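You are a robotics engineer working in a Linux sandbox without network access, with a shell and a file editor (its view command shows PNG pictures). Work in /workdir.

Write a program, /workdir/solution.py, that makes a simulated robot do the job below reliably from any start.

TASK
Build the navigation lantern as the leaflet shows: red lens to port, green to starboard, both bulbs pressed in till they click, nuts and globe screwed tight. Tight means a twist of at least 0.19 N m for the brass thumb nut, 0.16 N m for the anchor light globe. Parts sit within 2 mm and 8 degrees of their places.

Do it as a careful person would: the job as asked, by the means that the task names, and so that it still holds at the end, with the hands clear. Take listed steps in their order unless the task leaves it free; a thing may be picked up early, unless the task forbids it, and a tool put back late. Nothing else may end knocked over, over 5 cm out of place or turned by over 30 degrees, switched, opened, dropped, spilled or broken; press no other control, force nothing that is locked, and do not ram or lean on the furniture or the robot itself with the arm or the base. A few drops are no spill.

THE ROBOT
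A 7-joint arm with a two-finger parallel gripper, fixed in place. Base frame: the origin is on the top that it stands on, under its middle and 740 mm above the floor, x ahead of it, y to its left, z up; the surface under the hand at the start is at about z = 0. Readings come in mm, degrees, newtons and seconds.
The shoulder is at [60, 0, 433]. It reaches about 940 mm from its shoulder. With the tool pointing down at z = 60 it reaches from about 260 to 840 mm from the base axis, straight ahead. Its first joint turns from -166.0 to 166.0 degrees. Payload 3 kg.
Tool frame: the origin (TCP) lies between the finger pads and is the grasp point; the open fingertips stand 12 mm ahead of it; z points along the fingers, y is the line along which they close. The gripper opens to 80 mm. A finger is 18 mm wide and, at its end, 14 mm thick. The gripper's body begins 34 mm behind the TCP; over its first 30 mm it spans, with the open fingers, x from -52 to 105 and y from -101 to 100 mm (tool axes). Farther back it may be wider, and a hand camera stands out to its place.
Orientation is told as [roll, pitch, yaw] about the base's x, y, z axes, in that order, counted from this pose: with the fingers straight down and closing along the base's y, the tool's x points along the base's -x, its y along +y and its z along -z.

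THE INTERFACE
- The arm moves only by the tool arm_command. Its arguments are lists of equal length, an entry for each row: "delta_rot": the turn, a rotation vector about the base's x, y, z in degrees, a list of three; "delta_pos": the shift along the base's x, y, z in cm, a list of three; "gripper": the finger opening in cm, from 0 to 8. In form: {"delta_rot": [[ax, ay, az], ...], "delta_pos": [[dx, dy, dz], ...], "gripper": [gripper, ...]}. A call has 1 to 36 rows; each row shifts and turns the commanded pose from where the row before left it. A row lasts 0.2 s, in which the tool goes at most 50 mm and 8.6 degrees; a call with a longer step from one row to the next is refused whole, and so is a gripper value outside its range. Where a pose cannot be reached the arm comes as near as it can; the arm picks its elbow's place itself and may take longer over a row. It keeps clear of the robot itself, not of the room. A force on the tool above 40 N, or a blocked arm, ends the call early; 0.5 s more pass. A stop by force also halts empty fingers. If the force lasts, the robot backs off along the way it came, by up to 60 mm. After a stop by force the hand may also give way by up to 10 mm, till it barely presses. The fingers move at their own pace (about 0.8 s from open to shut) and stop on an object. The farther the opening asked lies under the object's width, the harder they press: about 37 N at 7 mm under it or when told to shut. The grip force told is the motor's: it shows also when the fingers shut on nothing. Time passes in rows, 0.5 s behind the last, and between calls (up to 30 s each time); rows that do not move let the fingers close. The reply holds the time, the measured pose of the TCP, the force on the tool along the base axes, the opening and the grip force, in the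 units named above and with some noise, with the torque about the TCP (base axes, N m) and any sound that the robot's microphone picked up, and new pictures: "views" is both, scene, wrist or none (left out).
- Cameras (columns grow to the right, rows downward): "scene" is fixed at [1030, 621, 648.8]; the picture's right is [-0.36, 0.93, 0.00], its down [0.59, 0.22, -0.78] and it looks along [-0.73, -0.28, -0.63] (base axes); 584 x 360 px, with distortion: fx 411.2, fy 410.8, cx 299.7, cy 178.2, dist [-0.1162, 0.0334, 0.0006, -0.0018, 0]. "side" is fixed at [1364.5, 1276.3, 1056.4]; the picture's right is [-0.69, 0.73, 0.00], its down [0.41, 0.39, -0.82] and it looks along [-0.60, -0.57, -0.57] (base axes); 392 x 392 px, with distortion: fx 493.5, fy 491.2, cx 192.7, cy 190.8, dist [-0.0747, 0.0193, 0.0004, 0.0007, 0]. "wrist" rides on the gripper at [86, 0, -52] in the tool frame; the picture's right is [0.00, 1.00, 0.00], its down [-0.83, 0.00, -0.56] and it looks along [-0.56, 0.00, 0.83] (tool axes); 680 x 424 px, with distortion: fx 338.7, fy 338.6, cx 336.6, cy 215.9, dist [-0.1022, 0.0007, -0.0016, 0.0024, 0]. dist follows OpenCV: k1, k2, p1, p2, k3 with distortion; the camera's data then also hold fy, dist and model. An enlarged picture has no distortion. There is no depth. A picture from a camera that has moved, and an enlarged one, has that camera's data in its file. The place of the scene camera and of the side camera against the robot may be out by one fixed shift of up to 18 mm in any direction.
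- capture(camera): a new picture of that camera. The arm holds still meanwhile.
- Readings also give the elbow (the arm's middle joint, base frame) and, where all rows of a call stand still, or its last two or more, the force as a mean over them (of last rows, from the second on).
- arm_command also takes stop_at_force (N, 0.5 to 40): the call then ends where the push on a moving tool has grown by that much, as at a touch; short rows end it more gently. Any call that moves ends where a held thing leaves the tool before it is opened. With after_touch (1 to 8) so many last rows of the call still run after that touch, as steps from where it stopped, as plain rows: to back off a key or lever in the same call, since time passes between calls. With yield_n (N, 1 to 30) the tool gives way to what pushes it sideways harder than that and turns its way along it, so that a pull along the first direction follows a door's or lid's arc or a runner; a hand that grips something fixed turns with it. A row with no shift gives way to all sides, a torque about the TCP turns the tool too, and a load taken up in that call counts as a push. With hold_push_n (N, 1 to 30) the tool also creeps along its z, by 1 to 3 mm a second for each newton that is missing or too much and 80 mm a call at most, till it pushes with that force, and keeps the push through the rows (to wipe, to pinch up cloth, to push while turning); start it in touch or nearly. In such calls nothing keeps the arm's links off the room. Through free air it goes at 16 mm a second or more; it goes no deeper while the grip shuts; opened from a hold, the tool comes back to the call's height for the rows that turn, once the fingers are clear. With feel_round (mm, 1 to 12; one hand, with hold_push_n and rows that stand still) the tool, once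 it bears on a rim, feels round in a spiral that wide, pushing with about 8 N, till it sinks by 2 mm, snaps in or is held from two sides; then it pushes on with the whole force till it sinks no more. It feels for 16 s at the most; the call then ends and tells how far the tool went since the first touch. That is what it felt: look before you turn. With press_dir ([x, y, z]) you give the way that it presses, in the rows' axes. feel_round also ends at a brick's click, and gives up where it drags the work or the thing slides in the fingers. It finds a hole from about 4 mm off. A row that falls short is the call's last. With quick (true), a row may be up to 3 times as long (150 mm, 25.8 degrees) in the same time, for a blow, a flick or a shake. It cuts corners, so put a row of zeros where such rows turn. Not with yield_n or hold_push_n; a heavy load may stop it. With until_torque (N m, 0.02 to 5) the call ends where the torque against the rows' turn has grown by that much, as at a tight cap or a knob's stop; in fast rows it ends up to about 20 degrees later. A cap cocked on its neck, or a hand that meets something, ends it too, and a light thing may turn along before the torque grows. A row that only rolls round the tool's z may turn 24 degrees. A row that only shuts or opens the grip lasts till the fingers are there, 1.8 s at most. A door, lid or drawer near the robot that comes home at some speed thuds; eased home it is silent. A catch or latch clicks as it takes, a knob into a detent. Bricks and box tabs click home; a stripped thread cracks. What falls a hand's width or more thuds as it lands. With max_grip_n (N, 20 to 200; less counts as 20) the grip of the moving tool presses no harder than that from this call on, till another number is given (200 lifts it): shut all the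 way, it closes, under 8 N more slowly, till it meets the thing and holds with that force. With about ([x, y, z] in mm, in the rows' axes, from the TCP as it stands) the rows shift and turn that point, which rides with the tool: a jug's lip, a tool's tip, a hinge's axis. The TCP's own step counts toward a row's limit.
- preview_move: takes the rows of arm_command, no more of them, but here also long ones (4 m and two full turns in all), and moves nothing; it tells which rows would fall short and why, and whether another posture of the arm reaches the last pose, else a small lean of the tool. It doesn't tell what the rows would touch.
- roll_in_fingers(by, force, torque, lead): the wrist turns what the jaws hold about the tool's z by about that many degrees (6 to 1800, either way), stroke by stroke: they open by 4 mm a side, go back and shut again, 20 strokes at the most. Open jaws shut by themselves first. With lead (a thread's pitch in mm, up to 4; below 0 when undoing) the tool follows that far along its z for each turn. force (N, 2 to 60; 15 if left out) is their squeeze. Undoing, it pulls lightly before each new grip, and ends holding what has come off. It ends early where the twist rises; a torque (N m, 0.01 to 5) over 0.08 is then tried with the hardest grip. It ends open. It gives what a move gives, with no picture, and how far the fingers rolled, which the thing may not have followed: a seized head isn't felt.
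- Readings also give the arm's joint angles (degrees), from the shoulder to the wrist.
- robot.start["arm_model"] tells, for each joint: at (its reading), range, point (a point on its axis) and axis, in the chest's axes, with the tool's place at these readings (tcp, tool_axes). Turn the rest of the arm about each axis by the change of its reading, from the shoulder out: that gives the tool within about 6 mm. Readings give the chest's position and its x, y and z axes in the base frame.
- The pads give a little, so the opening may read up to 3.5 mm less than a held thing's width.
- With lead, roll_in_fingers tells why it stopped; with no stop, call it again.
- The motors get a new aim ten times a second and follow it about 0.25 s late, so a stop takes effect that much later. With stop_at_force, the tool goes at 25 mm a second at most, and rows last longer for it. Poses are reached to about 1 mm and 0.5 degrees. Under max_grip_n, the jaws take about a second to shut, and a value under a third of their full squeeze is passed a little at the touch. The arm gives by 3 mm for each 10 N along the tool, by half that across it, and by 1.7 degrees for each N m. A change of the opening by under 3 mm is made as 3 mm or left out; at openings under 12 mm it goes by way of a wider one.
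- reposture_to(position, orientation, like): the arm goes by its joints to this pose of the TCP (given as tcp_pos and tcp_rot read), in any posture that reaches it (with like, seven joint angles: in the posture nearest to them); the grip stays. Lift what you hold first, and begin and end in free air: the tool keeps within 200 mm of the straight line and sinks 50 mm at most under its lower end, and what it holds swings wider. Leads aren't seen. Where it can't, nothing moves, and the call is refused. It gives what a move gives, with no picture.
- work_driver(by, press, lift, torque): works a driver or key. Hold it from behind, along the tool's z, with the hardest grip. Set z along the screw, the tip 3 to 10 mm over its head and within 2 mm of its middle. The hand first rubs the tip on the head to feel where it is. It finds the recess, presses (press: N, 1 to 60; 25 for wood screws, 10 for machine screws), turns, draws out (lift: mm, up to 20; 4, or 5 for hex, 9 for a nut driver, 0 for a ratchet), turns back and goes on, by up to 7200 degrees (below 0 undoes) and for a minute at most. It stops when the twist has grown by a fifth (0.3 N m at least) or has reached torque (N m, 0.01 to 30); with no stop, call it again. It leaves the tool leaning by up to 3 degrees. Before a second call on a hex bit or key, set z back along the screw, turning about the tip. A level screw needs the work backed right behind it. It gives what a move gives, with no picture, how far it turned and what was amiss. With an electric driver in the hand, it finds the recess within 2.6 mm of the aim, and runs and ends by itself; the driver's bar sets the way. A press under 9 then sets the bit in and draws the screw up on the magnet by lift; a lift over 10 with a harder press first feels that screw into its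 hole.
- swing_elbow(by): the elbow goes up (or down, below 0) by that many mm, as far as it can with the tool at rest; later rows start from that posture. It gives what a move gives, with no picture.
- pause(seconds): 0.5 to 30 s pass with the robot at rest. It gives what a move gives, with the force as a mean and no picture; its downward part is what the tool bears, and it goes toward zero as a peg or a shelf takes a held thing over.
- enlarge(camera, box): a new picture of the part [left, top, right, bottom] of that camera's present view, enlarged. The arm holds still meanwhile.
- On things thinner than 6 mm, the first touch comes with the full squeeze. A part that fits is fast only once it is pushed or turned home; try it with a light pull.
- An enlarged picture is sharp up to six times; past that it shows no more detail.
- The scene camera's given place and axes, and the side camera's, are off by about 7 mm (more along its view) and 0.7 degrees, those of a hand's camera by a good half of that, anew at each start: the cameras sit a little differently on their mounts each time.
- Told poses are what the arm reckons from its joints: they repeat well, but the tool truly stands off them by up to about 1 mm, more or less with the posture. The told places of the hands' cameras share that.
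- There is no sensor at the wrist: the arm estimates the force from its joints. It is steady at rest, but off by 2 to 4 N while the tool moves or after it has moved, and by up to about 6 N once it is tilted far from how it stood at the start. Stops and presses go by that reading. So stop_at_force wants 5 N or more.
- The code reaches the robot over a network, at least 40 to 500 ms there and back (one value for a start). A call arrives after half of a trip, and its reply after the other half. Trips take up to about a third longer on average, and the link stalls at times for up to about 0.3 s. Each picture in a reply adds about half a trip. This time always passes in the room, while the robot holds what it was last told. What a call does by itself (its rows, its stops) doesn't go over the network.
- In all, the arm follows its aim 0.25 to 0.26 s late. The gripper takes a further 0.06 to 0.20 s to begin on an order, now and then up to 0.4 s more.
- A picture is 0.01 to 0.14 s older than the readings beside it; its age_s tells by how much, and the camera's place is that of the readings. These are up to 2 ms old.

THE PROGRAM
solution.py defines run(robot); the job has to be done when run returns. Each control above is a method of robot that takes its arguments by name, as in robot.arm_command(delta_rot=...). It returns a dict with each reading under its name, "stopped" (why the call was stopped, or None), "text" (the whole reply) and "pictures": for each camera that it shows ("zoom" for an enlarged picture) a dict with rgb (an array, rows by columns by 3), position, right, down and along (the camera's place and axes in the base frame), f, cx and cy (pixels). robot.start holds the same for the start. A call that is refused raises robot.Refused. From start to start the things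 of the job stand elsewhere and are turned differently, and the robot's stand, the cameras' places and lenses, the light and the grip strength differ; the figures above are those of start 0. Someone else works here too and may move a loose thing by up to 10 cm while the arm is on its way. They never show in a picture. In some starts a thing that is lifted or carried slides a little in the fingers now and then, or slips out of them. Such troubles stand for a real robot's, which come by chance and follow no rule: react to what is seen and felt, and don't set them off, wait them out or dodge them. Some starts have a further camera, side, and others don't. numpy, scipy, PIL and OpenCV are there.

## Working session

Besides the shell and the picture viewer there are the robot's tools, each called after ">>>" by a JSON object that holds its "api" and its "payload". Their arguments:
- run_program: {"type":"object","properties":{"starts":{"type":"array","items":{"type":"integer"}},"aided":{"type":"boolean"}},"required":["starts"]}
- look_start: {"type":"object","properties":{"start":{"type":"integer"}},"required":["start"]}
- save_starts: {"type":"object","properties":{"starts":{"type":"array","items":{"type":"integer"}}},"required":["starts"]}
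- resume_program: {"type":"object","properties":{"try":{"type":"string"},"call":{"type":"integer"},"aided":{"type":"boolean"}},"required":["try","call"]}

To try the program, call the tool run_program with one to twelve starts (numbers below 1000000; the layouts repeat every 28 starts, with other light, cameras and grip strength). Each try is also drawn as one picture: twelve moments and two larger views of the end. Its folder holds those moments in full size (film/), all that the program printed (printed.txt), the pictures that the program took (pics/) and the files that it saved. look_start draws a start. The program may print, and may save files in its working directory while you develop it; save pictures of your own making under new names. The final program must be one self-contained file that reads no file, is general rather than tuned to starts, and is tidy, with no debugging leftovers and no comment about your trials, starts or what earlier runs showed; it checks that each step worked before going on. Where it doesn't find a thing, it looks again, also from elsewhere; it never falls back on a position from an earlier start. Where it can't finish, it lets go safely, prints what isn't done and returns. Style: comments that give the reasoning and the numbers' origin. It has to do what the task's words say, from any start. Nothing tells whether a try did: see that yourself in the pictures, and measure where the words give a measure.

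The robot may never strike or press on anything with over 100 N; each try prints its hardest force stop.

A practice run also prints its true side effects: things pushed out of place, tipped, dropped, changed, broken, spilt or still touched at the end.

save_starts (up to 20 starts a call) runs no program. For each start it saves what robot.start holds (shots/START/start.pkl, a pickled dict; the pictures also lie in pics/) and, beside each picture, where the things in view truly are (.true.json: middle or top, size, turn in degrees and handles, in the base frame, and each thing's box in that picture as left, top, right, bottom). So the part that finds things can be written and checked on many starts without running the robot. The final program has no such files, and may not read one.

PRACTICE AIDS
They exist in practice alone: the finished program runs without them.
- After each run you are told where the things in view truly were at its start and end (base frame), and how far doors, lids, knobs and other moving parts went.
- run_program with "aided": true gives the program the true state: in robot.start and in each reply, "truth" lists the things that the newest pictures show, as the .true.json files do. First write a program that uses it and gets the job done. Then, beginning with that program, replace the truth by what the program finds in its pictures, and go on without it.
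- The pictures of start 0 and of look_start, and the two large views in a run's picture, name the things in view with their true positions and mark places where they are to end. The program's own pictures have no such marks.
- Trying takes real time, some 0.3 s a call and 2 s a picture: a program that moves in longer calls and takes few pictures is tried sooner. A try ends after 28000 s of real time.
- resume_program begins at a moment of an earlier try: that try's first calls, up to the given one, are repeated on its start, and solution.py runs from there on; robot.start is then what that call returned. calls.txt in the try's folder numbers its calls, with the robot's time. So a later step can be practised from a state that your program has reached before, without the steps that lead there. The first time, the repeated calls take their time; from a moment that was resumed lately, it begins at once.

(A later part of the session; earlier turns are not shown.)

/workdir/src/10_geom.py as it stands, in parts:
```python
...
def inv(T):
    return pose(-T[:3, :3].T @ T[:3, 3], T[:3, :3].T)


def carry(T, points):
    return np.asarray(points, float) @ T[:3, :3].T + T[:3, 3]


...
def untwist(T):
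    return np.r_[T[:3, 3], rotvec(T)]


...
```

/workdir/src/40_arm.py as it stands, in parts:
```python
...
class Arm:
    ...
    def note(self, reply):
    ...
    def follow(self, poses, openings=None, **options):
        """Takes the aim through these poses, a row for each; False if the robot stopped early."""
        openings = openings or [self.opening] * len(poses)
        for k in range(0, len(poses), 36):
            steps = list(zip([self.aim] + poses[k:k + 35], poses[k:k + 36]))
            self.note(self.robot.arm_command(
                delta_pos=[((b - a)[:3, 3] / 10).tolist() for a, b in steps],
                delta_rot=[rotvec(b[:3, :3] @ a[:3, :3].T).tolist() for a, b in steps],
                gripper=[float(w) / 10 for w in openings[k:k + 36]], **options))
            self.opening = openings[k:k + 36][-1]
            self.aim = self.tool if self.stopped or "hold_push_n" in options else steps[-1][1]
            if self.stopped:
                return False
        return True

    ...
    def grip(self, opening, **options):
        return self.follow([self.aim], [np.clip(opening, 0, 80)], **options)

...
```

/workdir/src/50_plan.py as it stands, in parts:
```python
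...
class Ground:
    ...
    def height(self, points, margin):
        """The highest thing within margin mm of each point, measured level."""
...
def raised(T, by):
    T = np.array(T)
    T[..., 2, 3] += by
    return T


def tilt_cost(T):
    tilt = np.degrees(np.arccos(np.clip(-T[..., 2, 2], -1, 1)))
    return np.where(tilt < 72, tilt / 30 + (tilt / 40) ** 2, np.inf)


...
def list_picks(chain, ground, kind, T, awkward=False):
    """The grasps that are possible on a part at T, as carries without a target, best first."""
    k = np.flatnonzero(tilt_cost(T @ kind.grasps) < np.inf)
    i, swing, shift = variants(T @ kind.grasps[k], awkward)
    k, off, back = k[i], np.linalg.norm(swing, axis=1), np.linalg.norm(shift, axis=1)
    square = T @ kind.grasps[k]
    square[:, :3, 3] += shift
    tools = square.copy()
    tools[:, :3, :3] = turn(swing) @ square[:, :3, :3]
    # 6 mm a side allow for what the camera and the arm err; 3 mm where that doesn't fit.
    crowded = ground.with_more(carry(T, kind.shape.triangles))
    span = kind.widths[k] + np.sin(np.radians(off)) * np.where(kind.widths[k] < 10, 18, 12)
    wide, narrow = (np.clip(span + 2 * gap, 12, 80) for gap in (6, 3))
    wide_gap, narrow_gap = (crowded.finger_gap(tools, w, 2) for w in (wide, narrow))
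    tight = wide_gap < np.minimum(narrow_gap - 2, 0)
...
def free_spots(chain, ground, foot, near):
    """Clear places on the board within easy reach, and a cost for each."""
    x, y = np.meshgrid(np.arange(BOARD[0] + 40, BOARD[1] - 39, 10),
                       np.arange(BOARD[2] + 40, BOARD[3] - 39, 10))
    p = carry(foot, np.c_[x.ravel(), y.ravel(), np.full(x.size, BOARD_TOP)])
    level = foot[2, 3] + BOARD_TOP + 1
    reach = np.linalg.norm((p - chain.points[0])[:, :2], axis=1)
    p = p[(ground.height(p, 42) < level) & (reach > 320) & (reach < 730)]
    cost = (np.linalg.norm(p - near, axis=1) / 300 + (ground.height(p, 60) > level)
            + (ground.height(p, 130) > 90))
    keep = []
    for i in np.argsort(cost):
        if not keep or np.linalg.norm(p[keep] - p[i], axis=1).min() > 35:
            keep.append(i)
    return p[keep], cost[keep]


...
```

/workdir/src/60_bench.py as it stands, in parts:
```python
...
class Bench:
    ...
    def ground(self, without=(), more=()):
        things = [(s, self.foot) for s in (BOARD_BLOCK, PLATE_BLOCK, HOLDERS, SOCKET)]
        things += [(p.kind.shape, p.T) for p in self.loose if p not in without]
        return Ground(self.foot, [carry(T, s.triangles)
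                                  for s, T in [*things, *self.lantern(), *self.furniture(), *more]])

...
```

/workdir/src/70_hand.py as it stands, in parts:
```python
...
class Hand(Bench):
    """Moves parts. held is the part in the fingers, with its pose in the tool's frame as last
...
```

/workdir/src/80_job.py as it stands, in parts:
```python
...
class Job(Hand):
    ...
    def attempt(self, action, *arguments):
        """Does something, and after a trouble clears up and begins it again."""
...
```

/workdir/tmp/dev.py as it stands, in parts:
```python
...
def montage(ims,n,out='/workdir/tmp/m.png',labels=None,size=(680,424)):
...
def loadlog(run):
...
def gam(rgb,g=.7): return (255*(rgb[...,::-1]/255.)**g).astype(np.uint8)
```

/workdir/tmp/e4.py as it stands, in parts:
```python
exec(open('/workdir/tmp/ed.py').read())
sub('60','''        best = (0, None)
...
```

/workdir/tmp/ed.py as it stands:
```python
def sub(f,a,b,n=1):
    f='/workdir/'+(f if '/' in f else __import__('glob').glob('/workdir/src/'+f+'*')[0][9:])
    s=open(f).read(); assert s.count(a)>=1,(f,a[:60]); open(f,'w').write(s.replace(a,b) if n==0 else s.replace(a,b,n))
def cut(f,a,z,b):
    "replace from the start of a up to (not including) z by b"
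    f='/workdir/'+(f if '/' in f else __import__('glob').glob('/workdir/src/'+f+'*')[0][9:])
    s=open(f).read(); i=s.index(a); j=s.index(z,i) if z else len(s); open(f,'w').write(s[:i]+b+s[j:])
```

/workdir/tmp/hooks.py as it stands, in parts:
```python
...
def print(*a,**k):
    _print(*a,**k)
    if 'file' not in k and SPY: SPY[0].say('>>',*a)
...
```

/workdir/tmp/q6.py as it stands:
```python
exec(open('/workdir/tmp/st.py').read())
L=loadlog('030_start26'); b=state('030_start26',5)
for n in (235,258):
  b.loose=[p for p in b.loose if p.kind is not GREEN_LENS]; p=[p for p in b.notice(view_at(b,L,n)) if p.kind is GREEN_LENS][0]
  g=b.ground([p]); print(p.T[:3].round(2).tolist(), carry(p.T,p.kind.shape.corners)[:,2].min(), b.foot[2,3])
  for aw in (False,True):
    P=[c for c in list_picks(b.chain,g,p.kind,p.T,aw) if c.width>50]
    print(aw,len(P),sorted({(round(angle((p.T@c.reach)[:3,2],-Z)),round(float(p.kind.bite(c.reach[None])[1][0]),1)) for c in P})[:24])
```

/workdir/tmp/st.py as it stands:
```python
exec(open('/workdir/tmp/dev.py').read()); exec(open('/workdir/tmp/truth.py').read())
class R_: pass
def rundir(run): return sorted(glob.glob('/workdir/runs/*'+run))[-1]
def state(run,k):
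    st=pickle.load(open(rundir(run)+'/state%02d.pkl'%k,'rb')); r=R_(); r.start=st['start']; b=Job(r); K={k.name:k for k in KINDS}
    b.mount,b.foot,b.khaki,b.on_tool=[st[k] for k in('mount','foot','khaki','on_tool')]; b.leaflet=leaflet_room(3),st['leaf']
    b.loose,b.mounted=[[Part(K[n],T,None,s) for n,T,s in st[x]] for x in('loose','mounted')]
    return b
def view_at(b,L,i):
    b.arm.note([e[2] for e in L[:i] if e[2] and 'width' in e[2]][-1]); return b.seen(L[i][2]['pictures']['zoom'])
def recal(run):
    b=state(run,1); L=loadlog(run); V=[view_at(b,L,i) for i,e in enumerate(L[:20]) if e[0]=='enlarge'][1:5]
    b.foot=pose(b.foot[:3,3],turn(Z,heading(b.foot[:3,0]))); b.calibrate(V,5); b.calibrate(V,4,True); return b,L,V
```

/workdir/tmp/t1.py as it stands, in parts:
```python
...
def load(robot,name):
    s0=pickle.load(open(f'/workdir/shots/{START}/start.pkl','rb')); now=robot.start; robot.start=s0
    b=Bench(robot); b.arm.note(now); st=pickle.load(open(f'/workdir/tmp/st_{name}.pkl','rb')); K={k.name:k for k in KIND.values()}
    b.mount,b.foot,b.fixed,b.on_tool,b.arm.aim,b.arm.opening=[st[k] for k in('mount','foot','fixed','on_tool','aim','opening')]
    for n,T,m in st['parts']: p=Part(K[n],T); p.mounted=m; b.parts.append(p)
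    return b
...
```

```bash
cd /workdir; cat tmp/hooks.py; cat tmp/dev.py; ls runs | tail -30; df -h /workdir | tail -1
```

```text
# dev hooks: logging, overlays, state save/restore
import os
def _overlay(view,items,gam=0.6):
    im=(255*(view.rgb/255.)**gam).astype(np.uint8)[...,::-1].copy()
    for shape,T in items:
        Tc=inv(view.camera)@T
        try: P,al,rim=visible_edges(view,shape,Tc,count=250)
        except Exception: continue
        for (u,v),r in zip(view.pixels(carry(Tc,P)),rim): im[int(round(v)),int(round(u))]=(0,0,255) if r else (255,255,0)
    return im
def _snap(b,name,items): cv2.imwrite('o%04d_%s.jpg'%(b.robot.n,name.replace(' ','_')),_overlay(b.last,items),[1,92])
def _wrap(cls,name):
    def deco(f):
        old=getattr(cls,name); setattr(cls,name,lambda self,*a,**k: f(old,self,*a,**k))
    return deco
def _f(v): return str(np.round(v,1).tolist()).replace(' ','')
@_wrap(Bench,'look')
def _(old,b,*a,**k): b.last=old(b,*a,**k); return b.last
@_wrap(Bench,'notice')
def _(old,b,view,*a,**k):
    t=time.process_time(); was=list(b.loose); r=old(b,view,*a,**k); last,b.last=b.last,view
    b.robot.say('notice %.1fs'%(time.process_time()-t),['%s r%d %s s%.1f'%(p.kind.name,p.kind.rest_of(p.T),_f(p.middle()),p.sharp) for p in r],'gone',[p.kind.name for p in was if p not in b.loose])
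    _snap(b,'notice%d'%(id(view)%997),[(p.kind.shape,p.T) for p in b.loose]); b.last=last; return r
@_wrap(Bench,'foot_in')
def _(old,b,view,*a):
    F=old(b,view,*a); b.robot.say('foot',np.round(untwist(inv(b.foot)@F),2)); return F
@_wrap(Hand,'plan')
def _(old,b,part,*a):
    t=time.process_time(); c=old(b,part,*a)
    b.robot.say('plan %.1fs'%(time.process_time()-t),part.kind.name,c and 'cost %.1f final %s w%.0f o%.0f T%d tilt %.0f>%.0f to %s r%d'%(c.cost,c.final,c.width,c.opening,c.touch,angle((part.T@c.reach)[:3,2],-Z),angle(c.put[:3,2],-Z),_f(c.target[:3,3]),part.kind.rest_of(c.target))); return c
@_wrap(Hand,'replan')
def _(old,b,*a):
    c=old(b,*a); b.robot.say('REPLAN',c.final,_f(c.target[:3,3])); return c
@_wrap(Hand,'inspect')
def _(old,b):
    T=b.gripped; s=old(b); b.robot.say('inhand',b.held.kind.name,'%.2f'%s,np.round(untwist(b.held.T@inv(T)),1),'w',b.arm.width,'' if T is b.gripped else 'SLID')
    _snap(b,'hand',[(b.held.kind.shape,b.last.tool@b.held.T)]); return s
@_wrap(Hand,'lower')
def _(old,b,tool,*a):
    n=b.robot.n; r=old(b,tool,*a); F=b.arm.tool[:3,:3]; b.robot.say('lower',b.held.kind.name,r,'off',_f(F.T@(b.arm.tool-tool)[:3,3]*(1,1,-1)),'calls',b.robot.n-n); return r
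@_wrap(Hand,'put_in')
def _(old,b,*a,**k):
    n=b.robot.n; T=old(b,*a,**k); b.robot.say('put_in',b.held.kind.name,'height %.1f'%(b.arm.tool-T)[2,3],'calls',b.robot.n-n); return T
@_wrap(Job,'measure')
def _(old,b,name,point,fit):
    def f():
        s,r=fit()
        if name=='nut': b.robot.say('gap %.2f sup %.2f'%(r[0],s)); _snap(b,'gap',[(NUT,pose(r[1]+(r[0]-17)*Z))])
        else:
            p=b.fresh; b.robot.say('sits',name,'%.2f'%s,np.round(np.r_[carry(inv(p.T)@r,p.kind.shape.middle)-p.kind.shape.middle,rotvec(inv(p.T)@r)],1)); _snap(b,'sits',[(p.kind.shape,r)])
        return s,r
    return old(b,name,point,f)
_ribs=ribs_at_ends
def ribs_at_ends(view,T,hiding):
    r=_ribs(view,T,hiding)
    if SPY: SPY[0].say('RIBS',_f(r),'up %.1f'%T[2,2]); pickle.dump((view,T,hiding),open('ribs%04d.pkl'%SPY[0].n,'wb')) if 0 else np.savez('ribs%04d.npz'%SPY[0].n,T=T,camera=view.camera,rgb=view.rgb,f=view.f,centre=view.centre)
    return r
_print=print
def print(*a,**k):
    _print(*a,**k)
    if 'file' not in k and SPY: SPY[0].say('>>',*a)
SPY=[]
def save_state(b,k):
    pk=lambda L:[(p.kind.name,p.T,p.sharp) for p in L]
    st=dict(mount=b.mount,foot=b.foot,leaf=b.leaflet[1],khaki=b.khaki,on_tool=b.on_tool,aim=b.arm.aim,opening=b.arm.opening,loose=pk(b.loose),mounted=pk(b.mounted),call=b.robot.n,k=k,start=b.robot.start0)
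    pickle.dump(st,open('state%02d.pkl'%k,'wb')); b.robot.say('STATE',k,'call',b.robot.n)
def load_state(robot,path):
    st=pickle.load(open(path,'rb')); now=robot.start; robot.start=robot.start0=st['start']; b=Job(robot); b.arm.note(now); robot.n=st['call']; K={k.name:k for k in KINDS}
    b.mount,b.foot,b.khaki,b.on_tool,b.arm.aim,b.arm.opening=[st[k] for k in('mount','foot','khaki','on_tool','aim','opening')]; b.leaflet=leaflet_room(3),st['leaf']
    b.loose,b.mounted=[[Part(K[n],T,None,s) for n,T,s in st[x]] for x in('loose','mounted')]
    return b,st['k']
def dev_run(robot,stop=99,resume=None,skip=(),then=None):
    robot=Spy(robot); SPY.append(robot); robot.start0=dict(robot.start,pictures={'wrist':robot.start['pictures']['wrist']}) if not resume else None; t0=time.time()
    job,k=load_state(robot,resume) if resume else (Job(robot),0)
    steps=list(job.steps())
    while k<min(stop,len(steps)):
        if k not in skip:
            if not job.attempt(*steps[k][1:]): print('NOT DONE',k,steps[k][0]); break
            robot.say('DONE',k,steps[k][0],'t%.0f real %.0f'%(job.arm.reply['time'],time.time()-t0))
        k+=1; save_state(job,k)
    else: print('reached',k,'t%.0f real %.0f calls %d'%(job.arm.reply['time'],time.time()-t0,robot.n))
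    if then: then(job)
    job.attempt(job.withdraw)
import pickle,sys,glob,time
for f in sorted(glob.glob('/workdir/src/[0-8]*.py')): exec(compile(open(f).read(),f,'exec'))
np.set_printoptions(precision=2,suppress=True,linewidth=170)
def overlay(view,items,gam=0.6,up=1):
    im=(255*(view.rgb/255.)**gam).astype(np.uint8)[...,::-1].copy()
    if up>1: im=cv2.resize(im,None,fx=up,fy=up,interpolation=cv2.INTER_CUBIC)
    for shape,Tc in items:
        try: P,al,rim=visible_edges(view,shape,Tc,count=500)
        except Exception as e: print(e); continue
        uv=(view.pixels(carry(Tc,P))+.5)*up-.5
        for (u,v),r in zip(uv,rim): im[min(int(round(v)),im.shape[0]-1),min(int(round(u)),im.shape[1]-1)]=(0,0,255) if r else (255,255,0)
    return im
def montage(ims,n,out='/workdir/tmp/m.png',labels=None,size=(680,424)):
    cs=[]
    for i,im in enumerate(ims):
        s=min(size[0]/im.shape[1],size[1]/im.shape[0])
        if abs(s-1)>.01: im=cv2.resize(im,(int(im.shape[1]*s),int(im.shape[0]*s)),interpolation=cv2.INTER_AREA if s<1 else cv2.INTER_CUBIC)
        c=np.zeros((size[1],size[0],3),np.uint8); c[:im.shape[0],:im.shape[1]]=im[:size[1],:size[0]]
        if labels: cv2.putText(c,str(labels[i]),(4,14),0,0.45,(255,0,255),1)
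        cs.append(c)
    while len(cs)%n: cs.append(np.zeros_like(cs[0]))
    cv2.imwrite(out,np.vstack([np.hstack(cs[i:i+n]) for i in range(0,len(cs),n)]))
def loadlog(run):
    import os
    if not os.path.exists(run): run=sorted(glob.glob('/workdir/runs/*'+run+'*'))[-1]
    out=[]
    with open(run+'/log.pkl','rb') as f:
        while True:
            try: e=pickle.load(f)
            except Exception: break
            if e[2] and e[0]!='start':
                for v in e[2].get('pictures',{}).values(): v['rgb']=cv2.imdecode(v['rgb'],1)
            out.append(e)
    return out
def gam(rgb,g=.7): return (255*(rgb[...,::-1]/255.)**g).astype(np.uint8)
022_start33
022_start41
022_start42
022_start43
022_start46
022_start47
022_start49
023_start0
023_start3
024_start0
025_start1
025_start2
025_start4
025_start6
026_start0
026_start1
027_start3
028_start2
029_start2
029_start3
029_start4
029_start6
030_start11
030_start16
030_start18
030_start19
030_start26
030_start3
030_start7
030_start9
/dev/vda        252G  4.7G   77G   6% /
```

```bash
cd /workdir; cat > tmp/e1.py <<'E'
exec(open('/workdir/tmp/ed.py').read())
sub('40_','gripper=[float(w) / 10 for w in openings[k:k + 36]]','gripper=(np.clip(openings[k:k + 36], 0, 80) / 10).tolist()')
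sub('40_','return self.follow([self.aim], [np.clip(opening, 0, 80)], **options)','return self.follow([self.aim], [opening], **options)')
sub('50_','''best first."""
    k = np.flatnonzero(tilt_cost(T @ kind.grasps) < np.inf)
''','''best first."""
    # A picture leaves the part's height open by a millimetre or so, but it rests on the ground.
    corners = carry(T, kind.shape.corners)
    T = raised(T, np.clip((ground.height(corners, 0) - corners[:, 2]).max(), -1.5, 1.5))
    k = np.flatnonzero(tilt_cost(T @ kind.grasps) < np.inf)
''')
sub('50_','''    """Clear places on the board within easy reach, and a cost for each."""''','''    """Clear places on the board within easy reach, near a point but not at it; and their costs."""''')
sub('50_','''    cost = (np.linalg.norm(p - near, axis=1) / 300 + (ground.height(p, 60) > level)
            + (ground.height(p, 130) > 90))
''','''    way = np.linalg.norm((p - near)[:, :2], axis=1)
    cost = way / 300 + (way < 45) + (ground.height(p, 60) > level) + (ground.height(p, 130) > 90)
''')
E
python tmp/e1.py; grep -n "def disc" -A4 src/*.py; python tmp/q6.py | tail -6
for r in runs/029* runs/030*; do echo $r; grep -E "# (lower|sits|inhand) screen" $r/trace.txt | grep -E "lower|sits|SLID" | cut -c1-110; done
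```

```text
src/38_see.py:64:def disc(radius):
src/38_see.py-65-    return cv2.getStructuringElement(cv2.MORPH_ELLIPSE, (2 * radius + 1,) * 2)
src/38_see.py-66-
src/38_see.py-67-
src/38_see.py-68-def grown(mask, by):
[[-0.0, -0.64, -0.77, 287.56], [0.0, 0.77, -0.64, 649.75], [1.0, -0.0, -0.0, -16.66]] 8.076219261468871 -0.009250099470026793
False 20 [(0, 2.7), (7, 2.3), (8, 2.2), (15, 2.1), (15, 2.2), (22, 1.7), (30, 1.5), (30, 1.7)]
True 152 [(0, 2.7), (7, 1.4), (7, 2.2), (7, 2.3), (7, 2.4), (8, 2.2), (8, 2.4), (15, 1.3), (15, 1.7), (15, 1.8), (15, 1.9), (15, 2.0), (15, 2.1), (15, 2.2), (22, 1.5), (22, 1.6), (22, 1.7), (22, 1.8), (22, 1.9), (22, 2.0), (22, 2.1), (23, 1.6), (23, 1.9), (30, 1.2)]
[[-0.0, -0.64, -0.77, 287.61], [0.0, 0.77, -0.64, 649.8], [1.0, -0.0, -0.0, -16.87]] 7.859538672245616 -0.009250099470026793
False 20 [(0, 2.7), (7, 2.3), (8, 2.2), (15, 2.1), (15, 2.2), (22, 1.7), (30, 1.5), (30, 1.7)]
True 152 [(0, 2.7), (7, 1.4), (7, 2.2), (7, 2.3), (7, 2.4), (8, 2.2), (8, 2.4), (15, 1.3), (15, 1.7), (15, 1.8), (15, 1.9), (15, 2.0), (15, 2.1), (15, 2.2), (22, 1.5), (22, 1.6), (22, 1.7), (22, 1.8), (22, 1.9), (22, 2.0), (22, 2.1), (23, 1.6), (23, 1.9), (30, 1.2)]
runs/029_start2
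   # lower screen True off [-0.5,0.2,-0.0] calls 3
   # inhand screen 1.00 [  0.9  -0.   -0.1   0.2 -24.7   0.1] w 5.0 SLID
   # lower screen False off [13.0,-0.6,31.5] calls 1
   # inhand screen 1.00 [ 2.6  0.2  2.2 -0.2 16.2 -1. ] w 5.0 SLID
   # lower screen True off [-3.0,0.3,0.5] calls 6
   # sits screen 0.99 [ 0.1 -0.  -0.8  0.   0.5  0.1]
   # lower screen True off [-0.6,-0.1,-0.5] calls 2
   # sits screen 0.96 [ 0.5 -0.6  1.7  0.1  1.2 -0.1]
   # lower screen True off [1.4,0.4,1.5] calls 3
   # sits screen 0.96 [ 0.6 -0.1  1.5  0.1  1.2 -0.1]
runs/029_start3
   # lower screen True off [-0.8,-0.1,-0.5] calls 2
   # sits screen 0.98 [ 0.1 -0.2  1.  -0.   0.3 -0.1]
   # lower screen True off [-0.2,1.0,-0.2] calls 3
   # sits screen 0.97 [ 0.2 -0.2  0.7  0.   0.4  0.1]
runs/029_start4
   # lower screen True off [-0.6,-0.4,-0.4] calls 2
   # sits screen 0.98 [ 0.1 -0.3 -0.6  0.1  0.3  0.2]
   # lower screen True off [-0.2,-0.1,-0.5] calls 2
   # sits screen 0.98 [-0.2 -0.6  0.  -0.1 -0.5  0.4]
runs/029_start6
   # lower screen True off [-0.3,0.1,-0.8] calls 2
   # sits screen 0.98 [ 0.   0.3 -0.7 -0.   0.1  0. ]
   # lower screen True off [-0.9,-0.1,-0.5] calls 2
   # sits screen 0.98 [-0.   0.1 -0.8  0.  -0.3  0.6]
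runs/030_start11
   # lower screen True off [0.2,-0.2,0.1] calls 2
   # inhand screen 1.00 [ -0.1  -0.1   3.    0.  -23.7   0.3] w 4.9 SLID
   # lower screen False off [11.3,1.0,29.5] calls 1
   # inhand screen 0.82 [-1.4  0.7  6.4  1.1 15.9 -3.1] w 4.9 SLID
   # lower screen True off [-0.7,-0.1,-2.5] calls 6
   # inhand screen 1.00 [-0.1 -0.6  3.5 -0.3  7.3  3.1] w 4.9 SLID
   # sits screen 0.93 [ 4.2 -0.4  1.4 -0.5 11.5 -0.1]
   # lower screen True off [-0.7,-0.2,-0.5] calls 4
   # sits screen 1.00 [-0.1  0.  -0.   0.2 -0.2 -0.1]
   # lower screen True off [-0.5,0.6,-0.5] calls 2
   # sits screen 0.95 [0.4 0.2 1.2 0.1 0.9 0.3]
runs/030_start16
   # lower screen True off [-0.4,0.8,0.1] calls 3
   # sits screen 0.96 [-0.3 -0.1  0.  -0.  -0.6 -0.8]
   # lower screen True off [-0.4,0.4,-0.4] calls 4
   # sits screen 0.97 [ 0.2 -0.1  1.1  0.3  0.4 -0.2]
runs/030_start18
runs/030_start19
   # lower screen True off [-0.6,0.3,0.1] calls 7
   # inhand screen 1.00 [  1.1   0.    2.5   0.1 -28.    0.2] w 5.1 SLID
   # lower screen False off [14.0,0.7,28.4] calls 1
   # inhand screen 0.97 [ 5.1  0.  -0.4  0.  10.7  1.5] w 5.1 SLID
   # lower screen False off [1.6,-0.0,2.8] calls 5
   # lower screen False off [1.2,-0.6,1.9] calls 3
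   # lower screen False off [4.0,0.8,2.2] calls 5
   # inhand screen 0.90 [-1.8 -0.  -0.6  0.2 -4.7 -0.9] w 5.1 SLID
   # inhand screen 0.91 [-0.6  0.1  1.7 -0.2  8.6 -0.2] w 5.1 SLID
   # lower screen True off [-0.1,-0.1,0.2] calls 6
   # inhand screen 1.00 [  1.4   0.1   2.    0.  -27.6  -0.1] w 5.1 SLID
   # inhand screen 1.00 [ 0.8 -0.1 -1.1 -0.  21.2  0.7] w 5.1 SLID
   # lower screen True off [-0.6,0.5,1.2] calls 4
   # inhand screen 0.80 [-0.9  0.1 -1.1  0.1  0.7 -0.6] w 5.1 SLID
   # sits screen 0.99 [ 0.2  0.2 -0.5  0.   0.5  0.5]
   # lower screen True off [-0.2,0.1,0.3] calls 4
   # sits screen 0.98 [ 0.  -0.2  1.6 -0.   0.6 -0.1]
   # lower screen True off [1.0,0.5,0.9] calls 5
   # sits screen 0.99 [ 0.  -0.7  1.2 -0.   0.7  0.3]
runs/030_start26
   # lower screen True off [-0.8,0.5,-0.2] calls 2
   # sits screen 0.98 [ 0.2  0.4 -0.6  0.   0.6  0.2]
   # lower screen True off [-0.7,-0.1,-0.4] calls 2
   # sits screen 0.94 [ 0.5 -0.3  1.5  0.1  1.  -0.2]
runs/030_start3
   # lower screen True off [-0.3,-0.2,0.1] calls 2
   # sits screen 0.98 [ 0.1 -0.1  1.1 -0.1  0.3 -0.2]
   # lower screen True off [-0.5,0.8,-0.2] calls 3
   # sits screen 0.98 [ 0.3 -0.4  1.4  0.1  0.8  0. ]
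runs/030_start7
   # lower screen True off [-0.2,1.8,-0.4] calls 4
   # sits screen 0.99 [ 0.1  0.3 -0.5 -0.1  0.4  0.1]
   # lower screen True off [-0.3,0.2,-0.7] calls 2
   # sits screen 0.95 [ 0.3  0.   0.6  0.   0.7 -0.2]
runs/030_start9
   # lower screen True off [-0.8,0.5,-0.6] calls 5
   # inhand screen 1.00 [ 2.3  0.   7.9 -0.2 22.6  0.2] w 5.0 SLID
   # sits screen 0.99 [ 0.2  0.2 -0.4 -0.1  0.3  0. ]
   # inhand screen 1.00 [-0.3  0.4  0.1 10.7  0.  -2. ] w 27.3 SLID
   # inhand screen 0.84 [ 0.2  0.7 -1.3 -6.2 -0.9  2.7] w 26.6 SLID
   # lower screen True off [-0.0,-0.5,-0.2] calls 3
   # inhand screen 1.00 [ -0.    0.1   3.2  -0.  -23.    0.3] w 5.0 SLID
   # inhand screen 0.79 [ 2.1  0.  -2.   0.1 11.9  0.1] w 5.0 SLID
   # lower screen True off [-3.8,-0.2,1.6] calls 3
   # sits screen 1.00 [-0.5 -0.4 -0.4  0.6 -0.   0.8]
```

```bash
cd /workdir; for r in 029_start2 030_start11 030_start19 030_start9; do echo $r; n=$(grep -nE "inhand screen.* -?2[0-9]\.[0-9] .*SLID" runs/$r/trace.txt | head -1 | cut -d: -f1); sed -n "$((n-9)),$((n))p" runs/$r/trace.txt | grep -v -E "pause|enlarge" | cut -c1-330; done
```

```text
029_start2
   # foot [ 0.05  0.44 -0.22  0.   -0.13 -0.03]
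106 arm_command {n: 1,d: [0.0,0.2,0.0],r: [-0.2,-0.3,0.1],g: 0.0} -> t198 p[309.1,422.5,172.4] r[-0.1,0.5,112.8] F[-0.5,0.5,1.8] M[-0.13,0.01,0.04] w5.0 g40.1  
107 arm_command {n: 17,d: [0.0,0.0,-80.8],r: [0.0,0.0,0.0],g: 0.0,stop_at_force: 8} -> t202 p[309.1,422.5,91.5] r[-0.1,0.4,112.8] F[0.2,0.9,-0.2] M[-0.09,0.09,0.12] w5.0 g40.2  
108 arm_command {n: 3,d: [-0.1,-0.2,0.0],r: [-0.0,-0.0,-0.0],g: 0.0} -> t203 p[308.7,422.1,91.5] r[-0.1,0.4,112.8] F[0.3,0.2,-0.9] M[-0.12,0.12,0.04] w5.0 g40.0  
109 arm_command {n: 9,d: [0.0,0.0,-13.3],r: [0.0,0.0,0.0],g: 0.0,stop_at_force: 8} -> t205 p[308.6,422.5,81.6] r[-0.1,0.4,112.8] F[0.8,-0.8,0.2] M[0.06,0.12,0.09] w5.0 g40.3 stopped in row 9: the force on the tool changed by as much as was asked; the commanded pose now lies on the row's line, as far along as the tool got stopped
   # lower screen True off [-0.5,0.2,-0.0] calls 3
   # inhand screen 1.00 [  0.9  -0.   -0.1   0.2 -24.7   0.1] w 5.0 SLID
030_start11
   # foot [-0.36  0.58 -0.21  0.02  0.03 -0.05]
111 arm_command {n: 1,d: [-1.0,-0.4,0.0],r: [-0.2,-0.0,0.0],g: 0.0} -> t186 p[421.1,291.4,172.8] r[-0.2,-0.1,22.6] F[-0.6,0.4,0.6] M[0.21,0.18,0.18] w4.9 g32.1  
112 arm_command {n: 17,d: [0.0,0.0,-81.6],r: [0.0,0.0,-0.0],g: 0.0,stop_at_force: 8} -> t190 p[421.0,291.3,91.1] r[-0.2,0.0,22.6] F[0.1,0.3,0.8] M[0.04,0.08,0.06] w4.9 g32.3  
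113 arm_command {n: 9,d: [0.0,0.0,-13.3],r: [0.0,-0.0,-0.0],g: 0.0,stop_at_force: 8} -> t192 p[420.6,291.1,80.9] r[-0.2,0.0,22.6] F[-0.5,0.1,2.1] M[0.1,0.09,0.22] w4.9 g32.2 stopped in row 9: the force on the tool changed by as much as was asked; the commanded pose now lies on the row's line, as far along as the tool got stopped
   # lower screen True off [0.2,-0.2,0.1] calls 2
   # inhand screen 1.00 [ -0.1  -0.1   3.    0.  -23.7   0.3] w 4.9 SLID
030_start19
191 arm_command {n: 17,d: [0.0,0.0,-81.1],r: [0.0,-0.0,0.0],g: 0.0,stop_at_force: 8} -> t377 p[422.3,-309.1,90.9] r[0.1,0.0,22.4] F[0.5,0.2,-0.3] M[-0.05,-0.02,0.11] w5.1 g31.8  
192 arm_command {n: 3,d: [-0.2,-0.0,0.0],r: [-0.0,-0.0,0.0],g: 0.0} -> t379 p[422.0,-308.8,90.5] r[0.1,0.0,22.4] F[0.2,-0.2,-0.5] M[-0.1,0.05,-0.13] w5.1 g31.9  
193 arm_command {n: 3,d: [-0.0,-0.2,0.0],r: [0.0,0.0,0.0],g: 0.0} -> t380 p[422.1,-309.5,90.7] r[0.1,0.0,22.4] F[-0.4,-0.3,0.1] M[0.07,-0.16,-0.09] w5.1 g31.9  
194 arm_command {n: 3,d: [-0.1,0.2,0.0],r: [0.0,0.0,0.0],g: 0.0} -> t382 p[421.9,-309.3,91.1] r[0.1,0.0,22.4] F[-0.5,-0.2,0.0] M[0.15,0.01,0.05] w5.1 g31.6  
195 arm_command {n: 9,d: [0.0,0.0,-13.3],r: [0.0,0.0,0.0],g: 0.0,stop_at_force: 8} -> t384 p[422.2,-309.4,86.1] r[0.1,0.0,22.4] F[-0.5,-0.3,2.1] M[0.3,-0.03,0.01] w5.1 g32.1 stopped in row 6: the force on the tool changed by as much as was asked; the commanded pose now lies on the row's line, as far along as the tool got stopped
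196 arm_command {n: 2,d: [0.0,0.0,0.0],r: [0.0,0.0,0.0],g: 0.0,hold_push_n: 8,feel_round: 2.5} -> t387 p[422.1,-309.2,81.1] r[0.0,-0.1,22.6] F[-0.5,0.0,0.8] M[0.12,-0.05,-0.16] w5.1 g32.1 stopped in row 2: it sank and bears again, or is held from two sides; the commanded pose is now the measured one mean force: [-1.89, 0.61, 6.6
   # lower screen True off [-0.1,-0.1,0.2] calls 6
   # inhand screen 1.00 [  1.4   0.1   2.    0.  -27.6  -0.1] w 5.1 SLID
030_start9
114 arm_command {n: 1,d: [0.4,0.0,0.0],r: [-0.3,0.1,0.3],g: 0.0} -> t214 p[422.0,289.9,172.4] r[-0.2,0.0,22.8] F[0.8,1.5,0.9] M[-0.19,0.06,0.12] w5.0 g37.5  
115 arm_command {n: 17,d: [0.0,0.0,-80.8],r: [-0.0,0.0,0.0],g: 0.0,stop_at_force: 8} -> t218 p[421.5,290.4,90.6] r[-0.2,0.0,22.8] F[0.4,0.3,0.4] M[-0.04,0.13,0.13] w5.0 g37.9  
116 arm_command {n: 3,d: [0.3,0.1,0.0],r: [0.0,-0.0,0.0],g: 0.0} -> t220 p[422.2,291.0,91.1] r[-0.2,0.0,22.8] F[-0.2,0.1,1.3] M[0.01,-0.14,0.13] w5.0 g37.8  
117 arm_command {n: 3,d: [-0.1,-0.2,0.0],r: [0.0,0.0,0.0],g: 0.0} -> t221 p[422.4,289.9,90.5] r[-0.1,0.0,22.8] F[-0.7,-0.4,1.2] M[-0.05,-0.06,0.15] w5.0 g38.0  
118 arm_command {n: 3,d: [-0.2,0.3,0.0],r: [0.0,0.0,0.0],g: 0.0} -> t222 p[421.9,290.4,91.0] r[-0.2,0.0,22.8] F[-1.2,-0.5,1.2] M[-0.03,-0.01,0.11] w5.0 g38.2  
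119 arm_command {n: 9,d: [0.0,0.0,-13.3],r: [0.0,0.0,0.0],g: 0.0,stop_at_force: 8} -> t225 p[422.6,291.3,80.8] r[-0.2,0.3,22.8] F[0.0,0.7,1.1] M[-0.07,-0.07,0.2] w5.0 g37.8 stopped in row 9: the force on the tool changed by as much as was asked; the commanded pose now lies on the row's line, as far along as the tool got stopped 
   # lower screen True off [-0.8,0.5,-0.6] calls 5
   # inhand screen 1.00 [ 2.3  0.   7.9 -0.2 22.6  0.2] w 5.0 SLID
```

```bash
cd /workdir; ls runs/030_start11/o011* runs/030_start9/o012* runs/029_start2/o011*; python - <<'E'
import cv2,glob,numpy as np
exec(open('/workdir/tmp/st.py').read())
fs=[sorted(glob.glob('/workdir/runs/030_start11/o011[4-6]*hand*'))[0],sorted(glob.glob('/workdir/runs/030_start9/o012[0-2]*hand*'))[0],sorted(glob.glob('/workdir/runs/029_start2/o011[0-2]*hand*'))[0]]
L=loadlog('030_start11'); ims=[cv2.imread(f) for f in fs]+[gam(L[110][2]['pictures']['zoom']['rgb'])]
montage(ims,2)
E
```

```text
runs/029_start2/o0111_hand.jpg
runs/029_start2/o0114_hand.jpg
runs/030_start11/o0115_hand.jpg
runs/030_start11/o0118_hand.jpg
runs/030_start9/o0121_hand.jpg
runs/030_start9/o0127_sits.jpg
```

View /workdir/tmp/m.png

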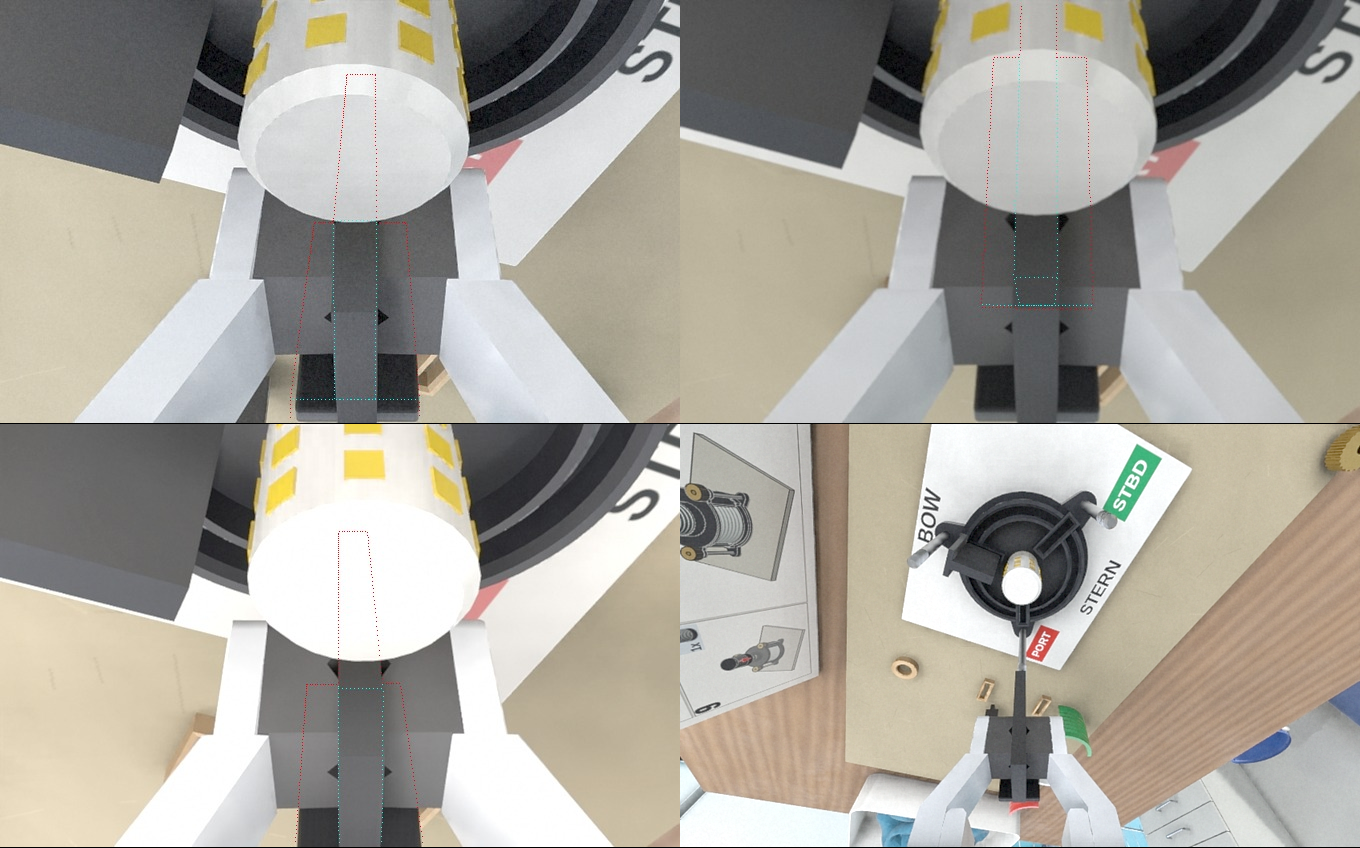

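```bash
cd /workdir; cat src/20_fit.py | sed -n 60,219p
```

```text
    def mask(self, shape, T):
        """The pixels that a shape at pose T covers, in a picture without distortion."""
        out = np.zeros(self.rgb.shape[:2], np.uint8)
        for q in moved(shape.faces, inv(self.camera) @ T):
            ahead = q[:, 2] - 10
            if ahead.min() < 0:
                # Cut the face off just in front of the camera.
                kept = []
                for i in range(len(q)):
                    if ahead[i - 1] * ahead[i] < 0:
                        kept.append(q[i] + (q[i - 1] - q[i]) * ahead[i] / (ahead[i] - ahead[i - 1]))
                    if ahead[i] >= 0:
                        kept.append(q[i])
                q = np.array(kept)
            if len(q):
                cv2.fillConvexPoly(out, np.round(self.pixels(q) * 8).astype(np.int32), 1, shift=3)
        return out


def covered(points, triangles, gap=0.6):
    """Which points (camera frame) have a triangle more than gap mm in front of them."""
    a, b, c = triangles.transpose(1, 0, 2)
    n = np.cross(b - a, c - a)
    level = (n * a).sum(1)
    a, b, c, n, level = (v[level < 0] for v in (a, b, c, n, level))
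    d = unit(points)
    hit = (d @ np.cross(a, b).T <= 0) & (d @ np.cross(b, c).T <= 0) & (d @ np.cross(c, a).T <= 0)
    reach = level / np.minimum(d @ n.T, -1e-9)
    return (hit & (reach < np.linalg.norm(points, axis=1)[:, None] - gap)).any(1)


def visible_edges(view, shape, T, blockers=(), count=260):
    """Points along the edges in sight of a shape at pose T in the camera's frame.

    Gives them in the shape's frame, with the edge's direction and whether it is the outline.
    """
    eye = inv(T)[:3, 3]
    left = ((eye - shape.start) * shape.left).sum(1) > 0
    right = ((eye - shape.start) * shape.right).sum(1) > 0
    rim = left != right
    k = np.flatnonzero(rim | (left & right & shape.crease))
    start, run = shape.start[k], shape.end[k] - shape.start[k]
    length = np.linalg.norm(np.cross(run, unit(start - eye)), axis=1)
    ends = np.cumsum(length)
    at = (np.arange(2 * count) + 0.5) / (2 * count) * ends[-1]
    j = np.searchsorted(ends, at)
    points = start[j] + run[j] * (1 - (ends[j] - at) / length[j])[:, None]
    along = unit(run[j]) * np.where(left[k[j]], 1, -1)[:, None]
    q = carry(T, points)
    keep = view.within(view.pixels(q), 4) & (q[:, 2] > 20)
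    own = carry(T, shape.triangles)
    keep[keep] = ~covered(q[keep], own)
    here = carry(T, shape.middle)
    for other, U in blockers:
        there = carry(U, other.middle)
        aside = np.linalg.norm(there - here * np.clip(there @ here / (here @ here), 0, 1))
        if aside < shape.radius + other.radius:
            keep[keep] = ~covered(q[keep], carry(U, other.triangles), 0.0)
    points, along, q, rim = points[keep], along[keep], q[keep], rim[k[j]][keep]
    outward = unit(np.cross(q, along @ T[:3, :3].T))
    rim[rim] = ~covered((q + 0.3 * outward)[rim], own, -1e4)
    return points, along, rim


def edge_candidates(view, uv, normal, reach, keep=4):
    """The strongest colour steps within reach pixels across an edge: offsets and strengths."""
    s = np.arange(-np.ceil(reach) - 2, np.ceil(reach) + 2.1, 0.5)
    line = uv[:, None] + s[None, :, None] * normal[:, None]
    side = 1.5 * normal[:, None, ::-1] * (1, -1)
    colour = (view.sample(line - side) + view.sample(line) + view.sample(line + side)) / 3
    rise = colour[:, 4:] - colour[:, :-4]
    step = np.linalg.norm(rise, axis=2)
    before, here, after = step[:, :-2], step[:, 1:-1], step[:, 2:]
    # A step counts for more in the dark, where the same shapes differ by fewer grey levels.
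    strength = np.linalg.norm(11 * rise / np.sqrt(colour[:, 2:-2] + 12), axis=2)[:, 1:-1]
    peak = np.where((here > before) & (here >= after) & view.within(line[:, 3:-3], 1), strength, 0)
    offset = s[3:-3] + 0.25 * (before - after) / np.minimum(before - 2 * here + after, -1e-6)
    best = np.argsort(-peak, axis=1)[:, :keep]
    return np.take_along_axis(offset, best, 1), np.take_along_axis(peak, best, 1)


class Sighting:
    """One shape in one view; place(x) is its pose in the camera's frame for the unknowns x.

    support is the share of its outline that the view bears out; inner edges weigh less in a fit.
    """

    def __init__(self, view, shape, place, blockers=(), inner=0.4, count=260):
        self.view, self.shape, self.place = view, shape, place
        self.blockers, self.inner, self.count = blockers, inner, count
        self.support = self.seen = 0.0

    def match(self, x, reach):
        view, T = self.view, self.place(x)
        self.points, along, self.rim = visible_edges(view, self.shape, T, self.blockers, self.count)
        self.seen = len(self.points)
        if self.seen:
            self.uv = view.pixels(carry(T, self.points))
            ahead = view.pixels(carry(T, self.points + 0.05 * along)) - self.uv
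            self.normal = unit(ahead)[:, ::-1] * (-1, 1)
            self.scale = view.f[0] / np.median(carry(T, self.points)[:, 2])
            self.offsets, steps = edge_candidates(view, self.uv, self.normal,
                                                  max(3.0, reach * self.scale))
            # Soft shadows and grain give steps under about 5; a real edge gives 15 and more.
            self.worth = steps ** 3 / (steps ** 3 + 11.0 ** 3) * (0.7 + 0.3 * np.tanh(steps / 60))

    def moved_by(self, x):
        return ((self.view.pixels(carry(self.place(x), self.points)) - self.uv) * self.normal).sum(1)

    def backed(self, offsets, which):
        """The share of these edge points that have a step within half a millimetre."""
        near = np.abs(self.offsets - offsets[:, None]) < max(1.5, 0.45 * self.scale)
        backed = (self.worth * near).max(1) > 0.3
        return backed[which].mean() if which.any() else backed.mean()

    def inside(self):
        """The share of the edges within the outline that the view bears out, with no fitting."""
        self.match(None, 1)
        return self.backed(np.zeros(self.seen), ~self.rim) if self.seen else 0

    def equations(self, x, blur):
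        """Weighted rows that pull each edge point toward the steps near it."""
        here = self.moved_by(x)
        sigma = max(0.8, blur * self.scale)
        miss = self.offsets - here[:, None]
        weight = self.worth * np.exp(-0.5 * (miss / sigma) ** 2)
        best = weight.argmax(1)[:, None]
        miss, weight = (np.take_along_axis(v, best, 1)[:, 0] for v in (miss, weight))
        self.support = self.backed(here, self.rim)
        # Neighbouring points err together, so a whole outline counts as about 60 readings.
        weight = weight * np.where(self.rim, 1.0, self.inner) * 60 / self.count
        J = np.array([self.moved_by(x + 0.01 * e) - here for e in np.eye(len(x))]).T / 0.01
        w = np.sqrt(weight) / max(0.4, 0.5 * sigma)
        return J * w[:, None], miss * w


def settle(sightings, spread, reach=3.0, x=None, prior=None):
    """Finds the unknowns x that lay the shapes' edges on those of the pictures.

    spread is how far each unknown may be from zero, reach how far (mm) the edges may be off at
    first. The search narrows step by step. prior(x) gives further misses, in standard deviations.
    """
    spread = np.asarray(spread, float)
    x = np.zeros(len(spread)) if x is None else np.array(x, float)
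    blur = reach / 2
    while True:
        for s in sightings:
            s.match(x, 2.5 * blur)
        for _ in range(3):
            rows = [s.equations(x, blur) for s in sightings if s.seen]
            rows.append((np.diag(1 / spread), -x / spread))
            if prior is not None:
                here = prior(x)
                J = np.array([prior(x + 0.01 * e) - here for e in np.eye(len(x))]).T / 0.01
                rows.append((J, -here))
            J, miss = np.vstack([r[0] for r in rows]), np.concatenate([r[1] for r in rows])
            x = x + np.linalg.lstsq(J, miss, rcond=None)[0]
        if blur < 0.16:
            return x
        blur *= 0.6
```

```bash
cd /workdir; cat > tmp/rp.py <<'E'
# replay a logged run from state k up to call `upto` with the present source
exec(open('/workdir/tmp/st.py').read())
class End(BaseException): pass
class Replay:
    class Refused(Exception): pass
    def __init__(s,L,n,upto,start): s.L,s.n,s.upto,s.start=L,n,upto,start
    def say(s,*a): print('   #',s.n,*a)
    def __getattr__(s,name):
        def call(**kw):
            s.n+=1
            if s.n>s.upto or s.n>=len(s.L): raise End('end')
            e=s.L[s.n]
            if e[0]!=name: raise End('diverged at %d: %s for %s'%(s.n,name,e[0]))
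            if e[2] is None: raise s.Refused('logged')
            return e[2]
        return call
def replay(run,k,upto,L=None):
    L=L or loadlog(run); st=pickle.load(open(rundir(run)+'/state%02d.pkl'%k,'rb')); b=state(run,k)
    b.robot=b.arm.robot=Replay(L,st['call'],upto,st['start'])
    b.arm.note([e[2] for e in L[:st['call']+1] if e[2] and 'width' in e[2]][-1]); b.arm.aim,b.arm.opening=st['aim'],st['opening']
    steps=list(b.steps())
    try:
        for s in steps[k:]: b.attempt(*s[1:])
    except End as e: print(run,e)
    return b
E
cat > tmp/q7.py <<'E'
exec(open('/workdir/tmp/rp.py').read())
_s=settle; LOG=[]
def settle(S,*a,**k):
    x=_s(S,*a,**k); LOG.append((round(float(S[0].support),2),S[0].seen,int(S[0].rim.sum()))); return x
_i=Hand.inspect
def insp(b):
    LOG.clear(); g=b.gripped; r=_i(b); b.robot.say(b.held.kind.name,LOG[0],'best',max(LOG,key=lambda l:l[0]*min(1,l[1]/60)),'SLID' if g is not b.gripped else '',np.round(untwist(b.held.T@inv(g)),1)); return r
Hand.inspect=insp
for run,k,upto in (('030_start11',2,130),('029_start2',2,125),('030_start9',2,125),('030_start3',1,400)): replay(run,k,upto)
E
timeout 550 python tmp/q7.py
```

```text
   # 105 screen (1.0, 127, 87) best (1.0, 127, 87)  [-1.4  0.  -0.6 -0.2 -0.2  0.1]
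   # 108 screen (1.0, 154, 87) best (1.0, 154, 87)  [-1.3  0.  -0.6 -0.2 -0.1  0.1]
   # 115 screen (0.64, 81, 0) best (1.0, 58, 10) SLID [ 0.8  0.1  8.8  0.1 16.9 -0.4]
030_start11 diverged at 117: arm_command for pause
   # 100 screen (1.0, 186, 95) best (1.0, 186, 95)  [-0.2  0.  -0.2 -0.2  0.  -0.1]
   # 103 screen (1.0, 187, 95) best (1.0, 187, 95)  [-0.2  0.  -0.2 -0.1 -0.2  0.1]
   # 111 screen (0.64, 67, 0) best (1.0, 74, 1) SLID [  0.7   0.1   3.8  -0.1 -24.3  -0.7]
   # 114 screen (0.83, 208, 109) best (0.83, 208, 109)  [ 1.  -0.1  0.  -0.2  1.6  0.8]
   # 120 screen (0.82, 201, 109) best (0.82, 201, 109)  [ 1.1 -0.1  0.2  0.   0.5  0.6]
   # 123 screen (0.72, 171, 109) best (0.94, 180, 104) SLID [ 1.7 -0.2  2.3 -0.3  9.4  0.7]
029_start2 end
030_start9 diverged at 80: arm_command for pause
   # 34 large bulb (1.0, 265, 117) best (1.0, 265, 117)  [0.1 0.1 0.  0.2 0.1 0. ]
   # 38 large bulb (1.0, 264, 116) best (1.0, 264, 116)  [0.1 0.1 0.  0.2 0.1 0. ]
   # 54 large bulb (1.0, 349, 186) best (1.0, 349, 186)  [ 0.3  0.1  0.2  0.1 -0.3  0.4]
   # 61 large bulb (0.96, 370, 233) best (0.97, 369, 230) SLID [ 0.6  0.1  3.   0.5 -2.6  0.6]
   # 77 large bulb (0.99, 435, 270) best (0.99, 435, 270)  [-0.2  0.1 -0.1 -0.1 -0.1 -1.8]
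   # 80 large bulb (0.97, 428, 264) best (0.97, 428, 264)  [-0.2  0.1 -0.1 -0.1 -0.1  1.4]
   # 87 large bulb (0.82, 382, 217) best (0.82, 382, 217)  [-0.3  0.1 -0.1  0.1 -0.3  0.4]
   # 105 screen (0.97, 408, 223) best (0.97, 408, 223)  [ 0.1 -0.  -0.   0.  -0.1  0.2]
   # 110 screen (0.94, 408, 223) best (0.94, 408, 223)  [ 0.1 -0.  -0.  -0.  -0.2  0.1]
   # 126 screen (0.99, 270, 183) best (0.99, 270, 183)  [ 0.2  0.1  0.   0.1 -1.  -0. ]
   # 129 screen (1.0, 253, 172) best (1.0, 253, 172)  [ 0.1  0.1  0.  -0.  -0.6 -0.2]
   # 136 screen (0.99, 194, 177) best (0.99, 194, 177)  [ 0.2 -0.   0.   0.  -0.7 -0.1]
   # 154 screen (0.93, 424, 227) best (0.93, 424, 227)  [ 0.2  0.1 -0.   0.1 -0.7 -0.1]
   # 158 screen (0.97, 423, 226) best (0.97, 423, 226)  [ 0.1  0.1 -0.   0.1 -0.5 -0.2]
   # 174 screen (1.0, 242, 165) best (1.0, 242, 165)  [-0.1  0.1 -0.1 -0.1 -0.6 -0.1]
   # 177 screen (1.0, 254, 171) best (1.0, 254, 171)  [-0.1  0.1 -0.1 -0.  -0.7 -0.1]
   # 185 screen (1.0, 158, 144) best (1.0, 158, 144)  [-0.1  0.3 -0.1 -0.1 -0.8 -0.1]
030_start3 diverged at 204: reposture_to for arm_command
```

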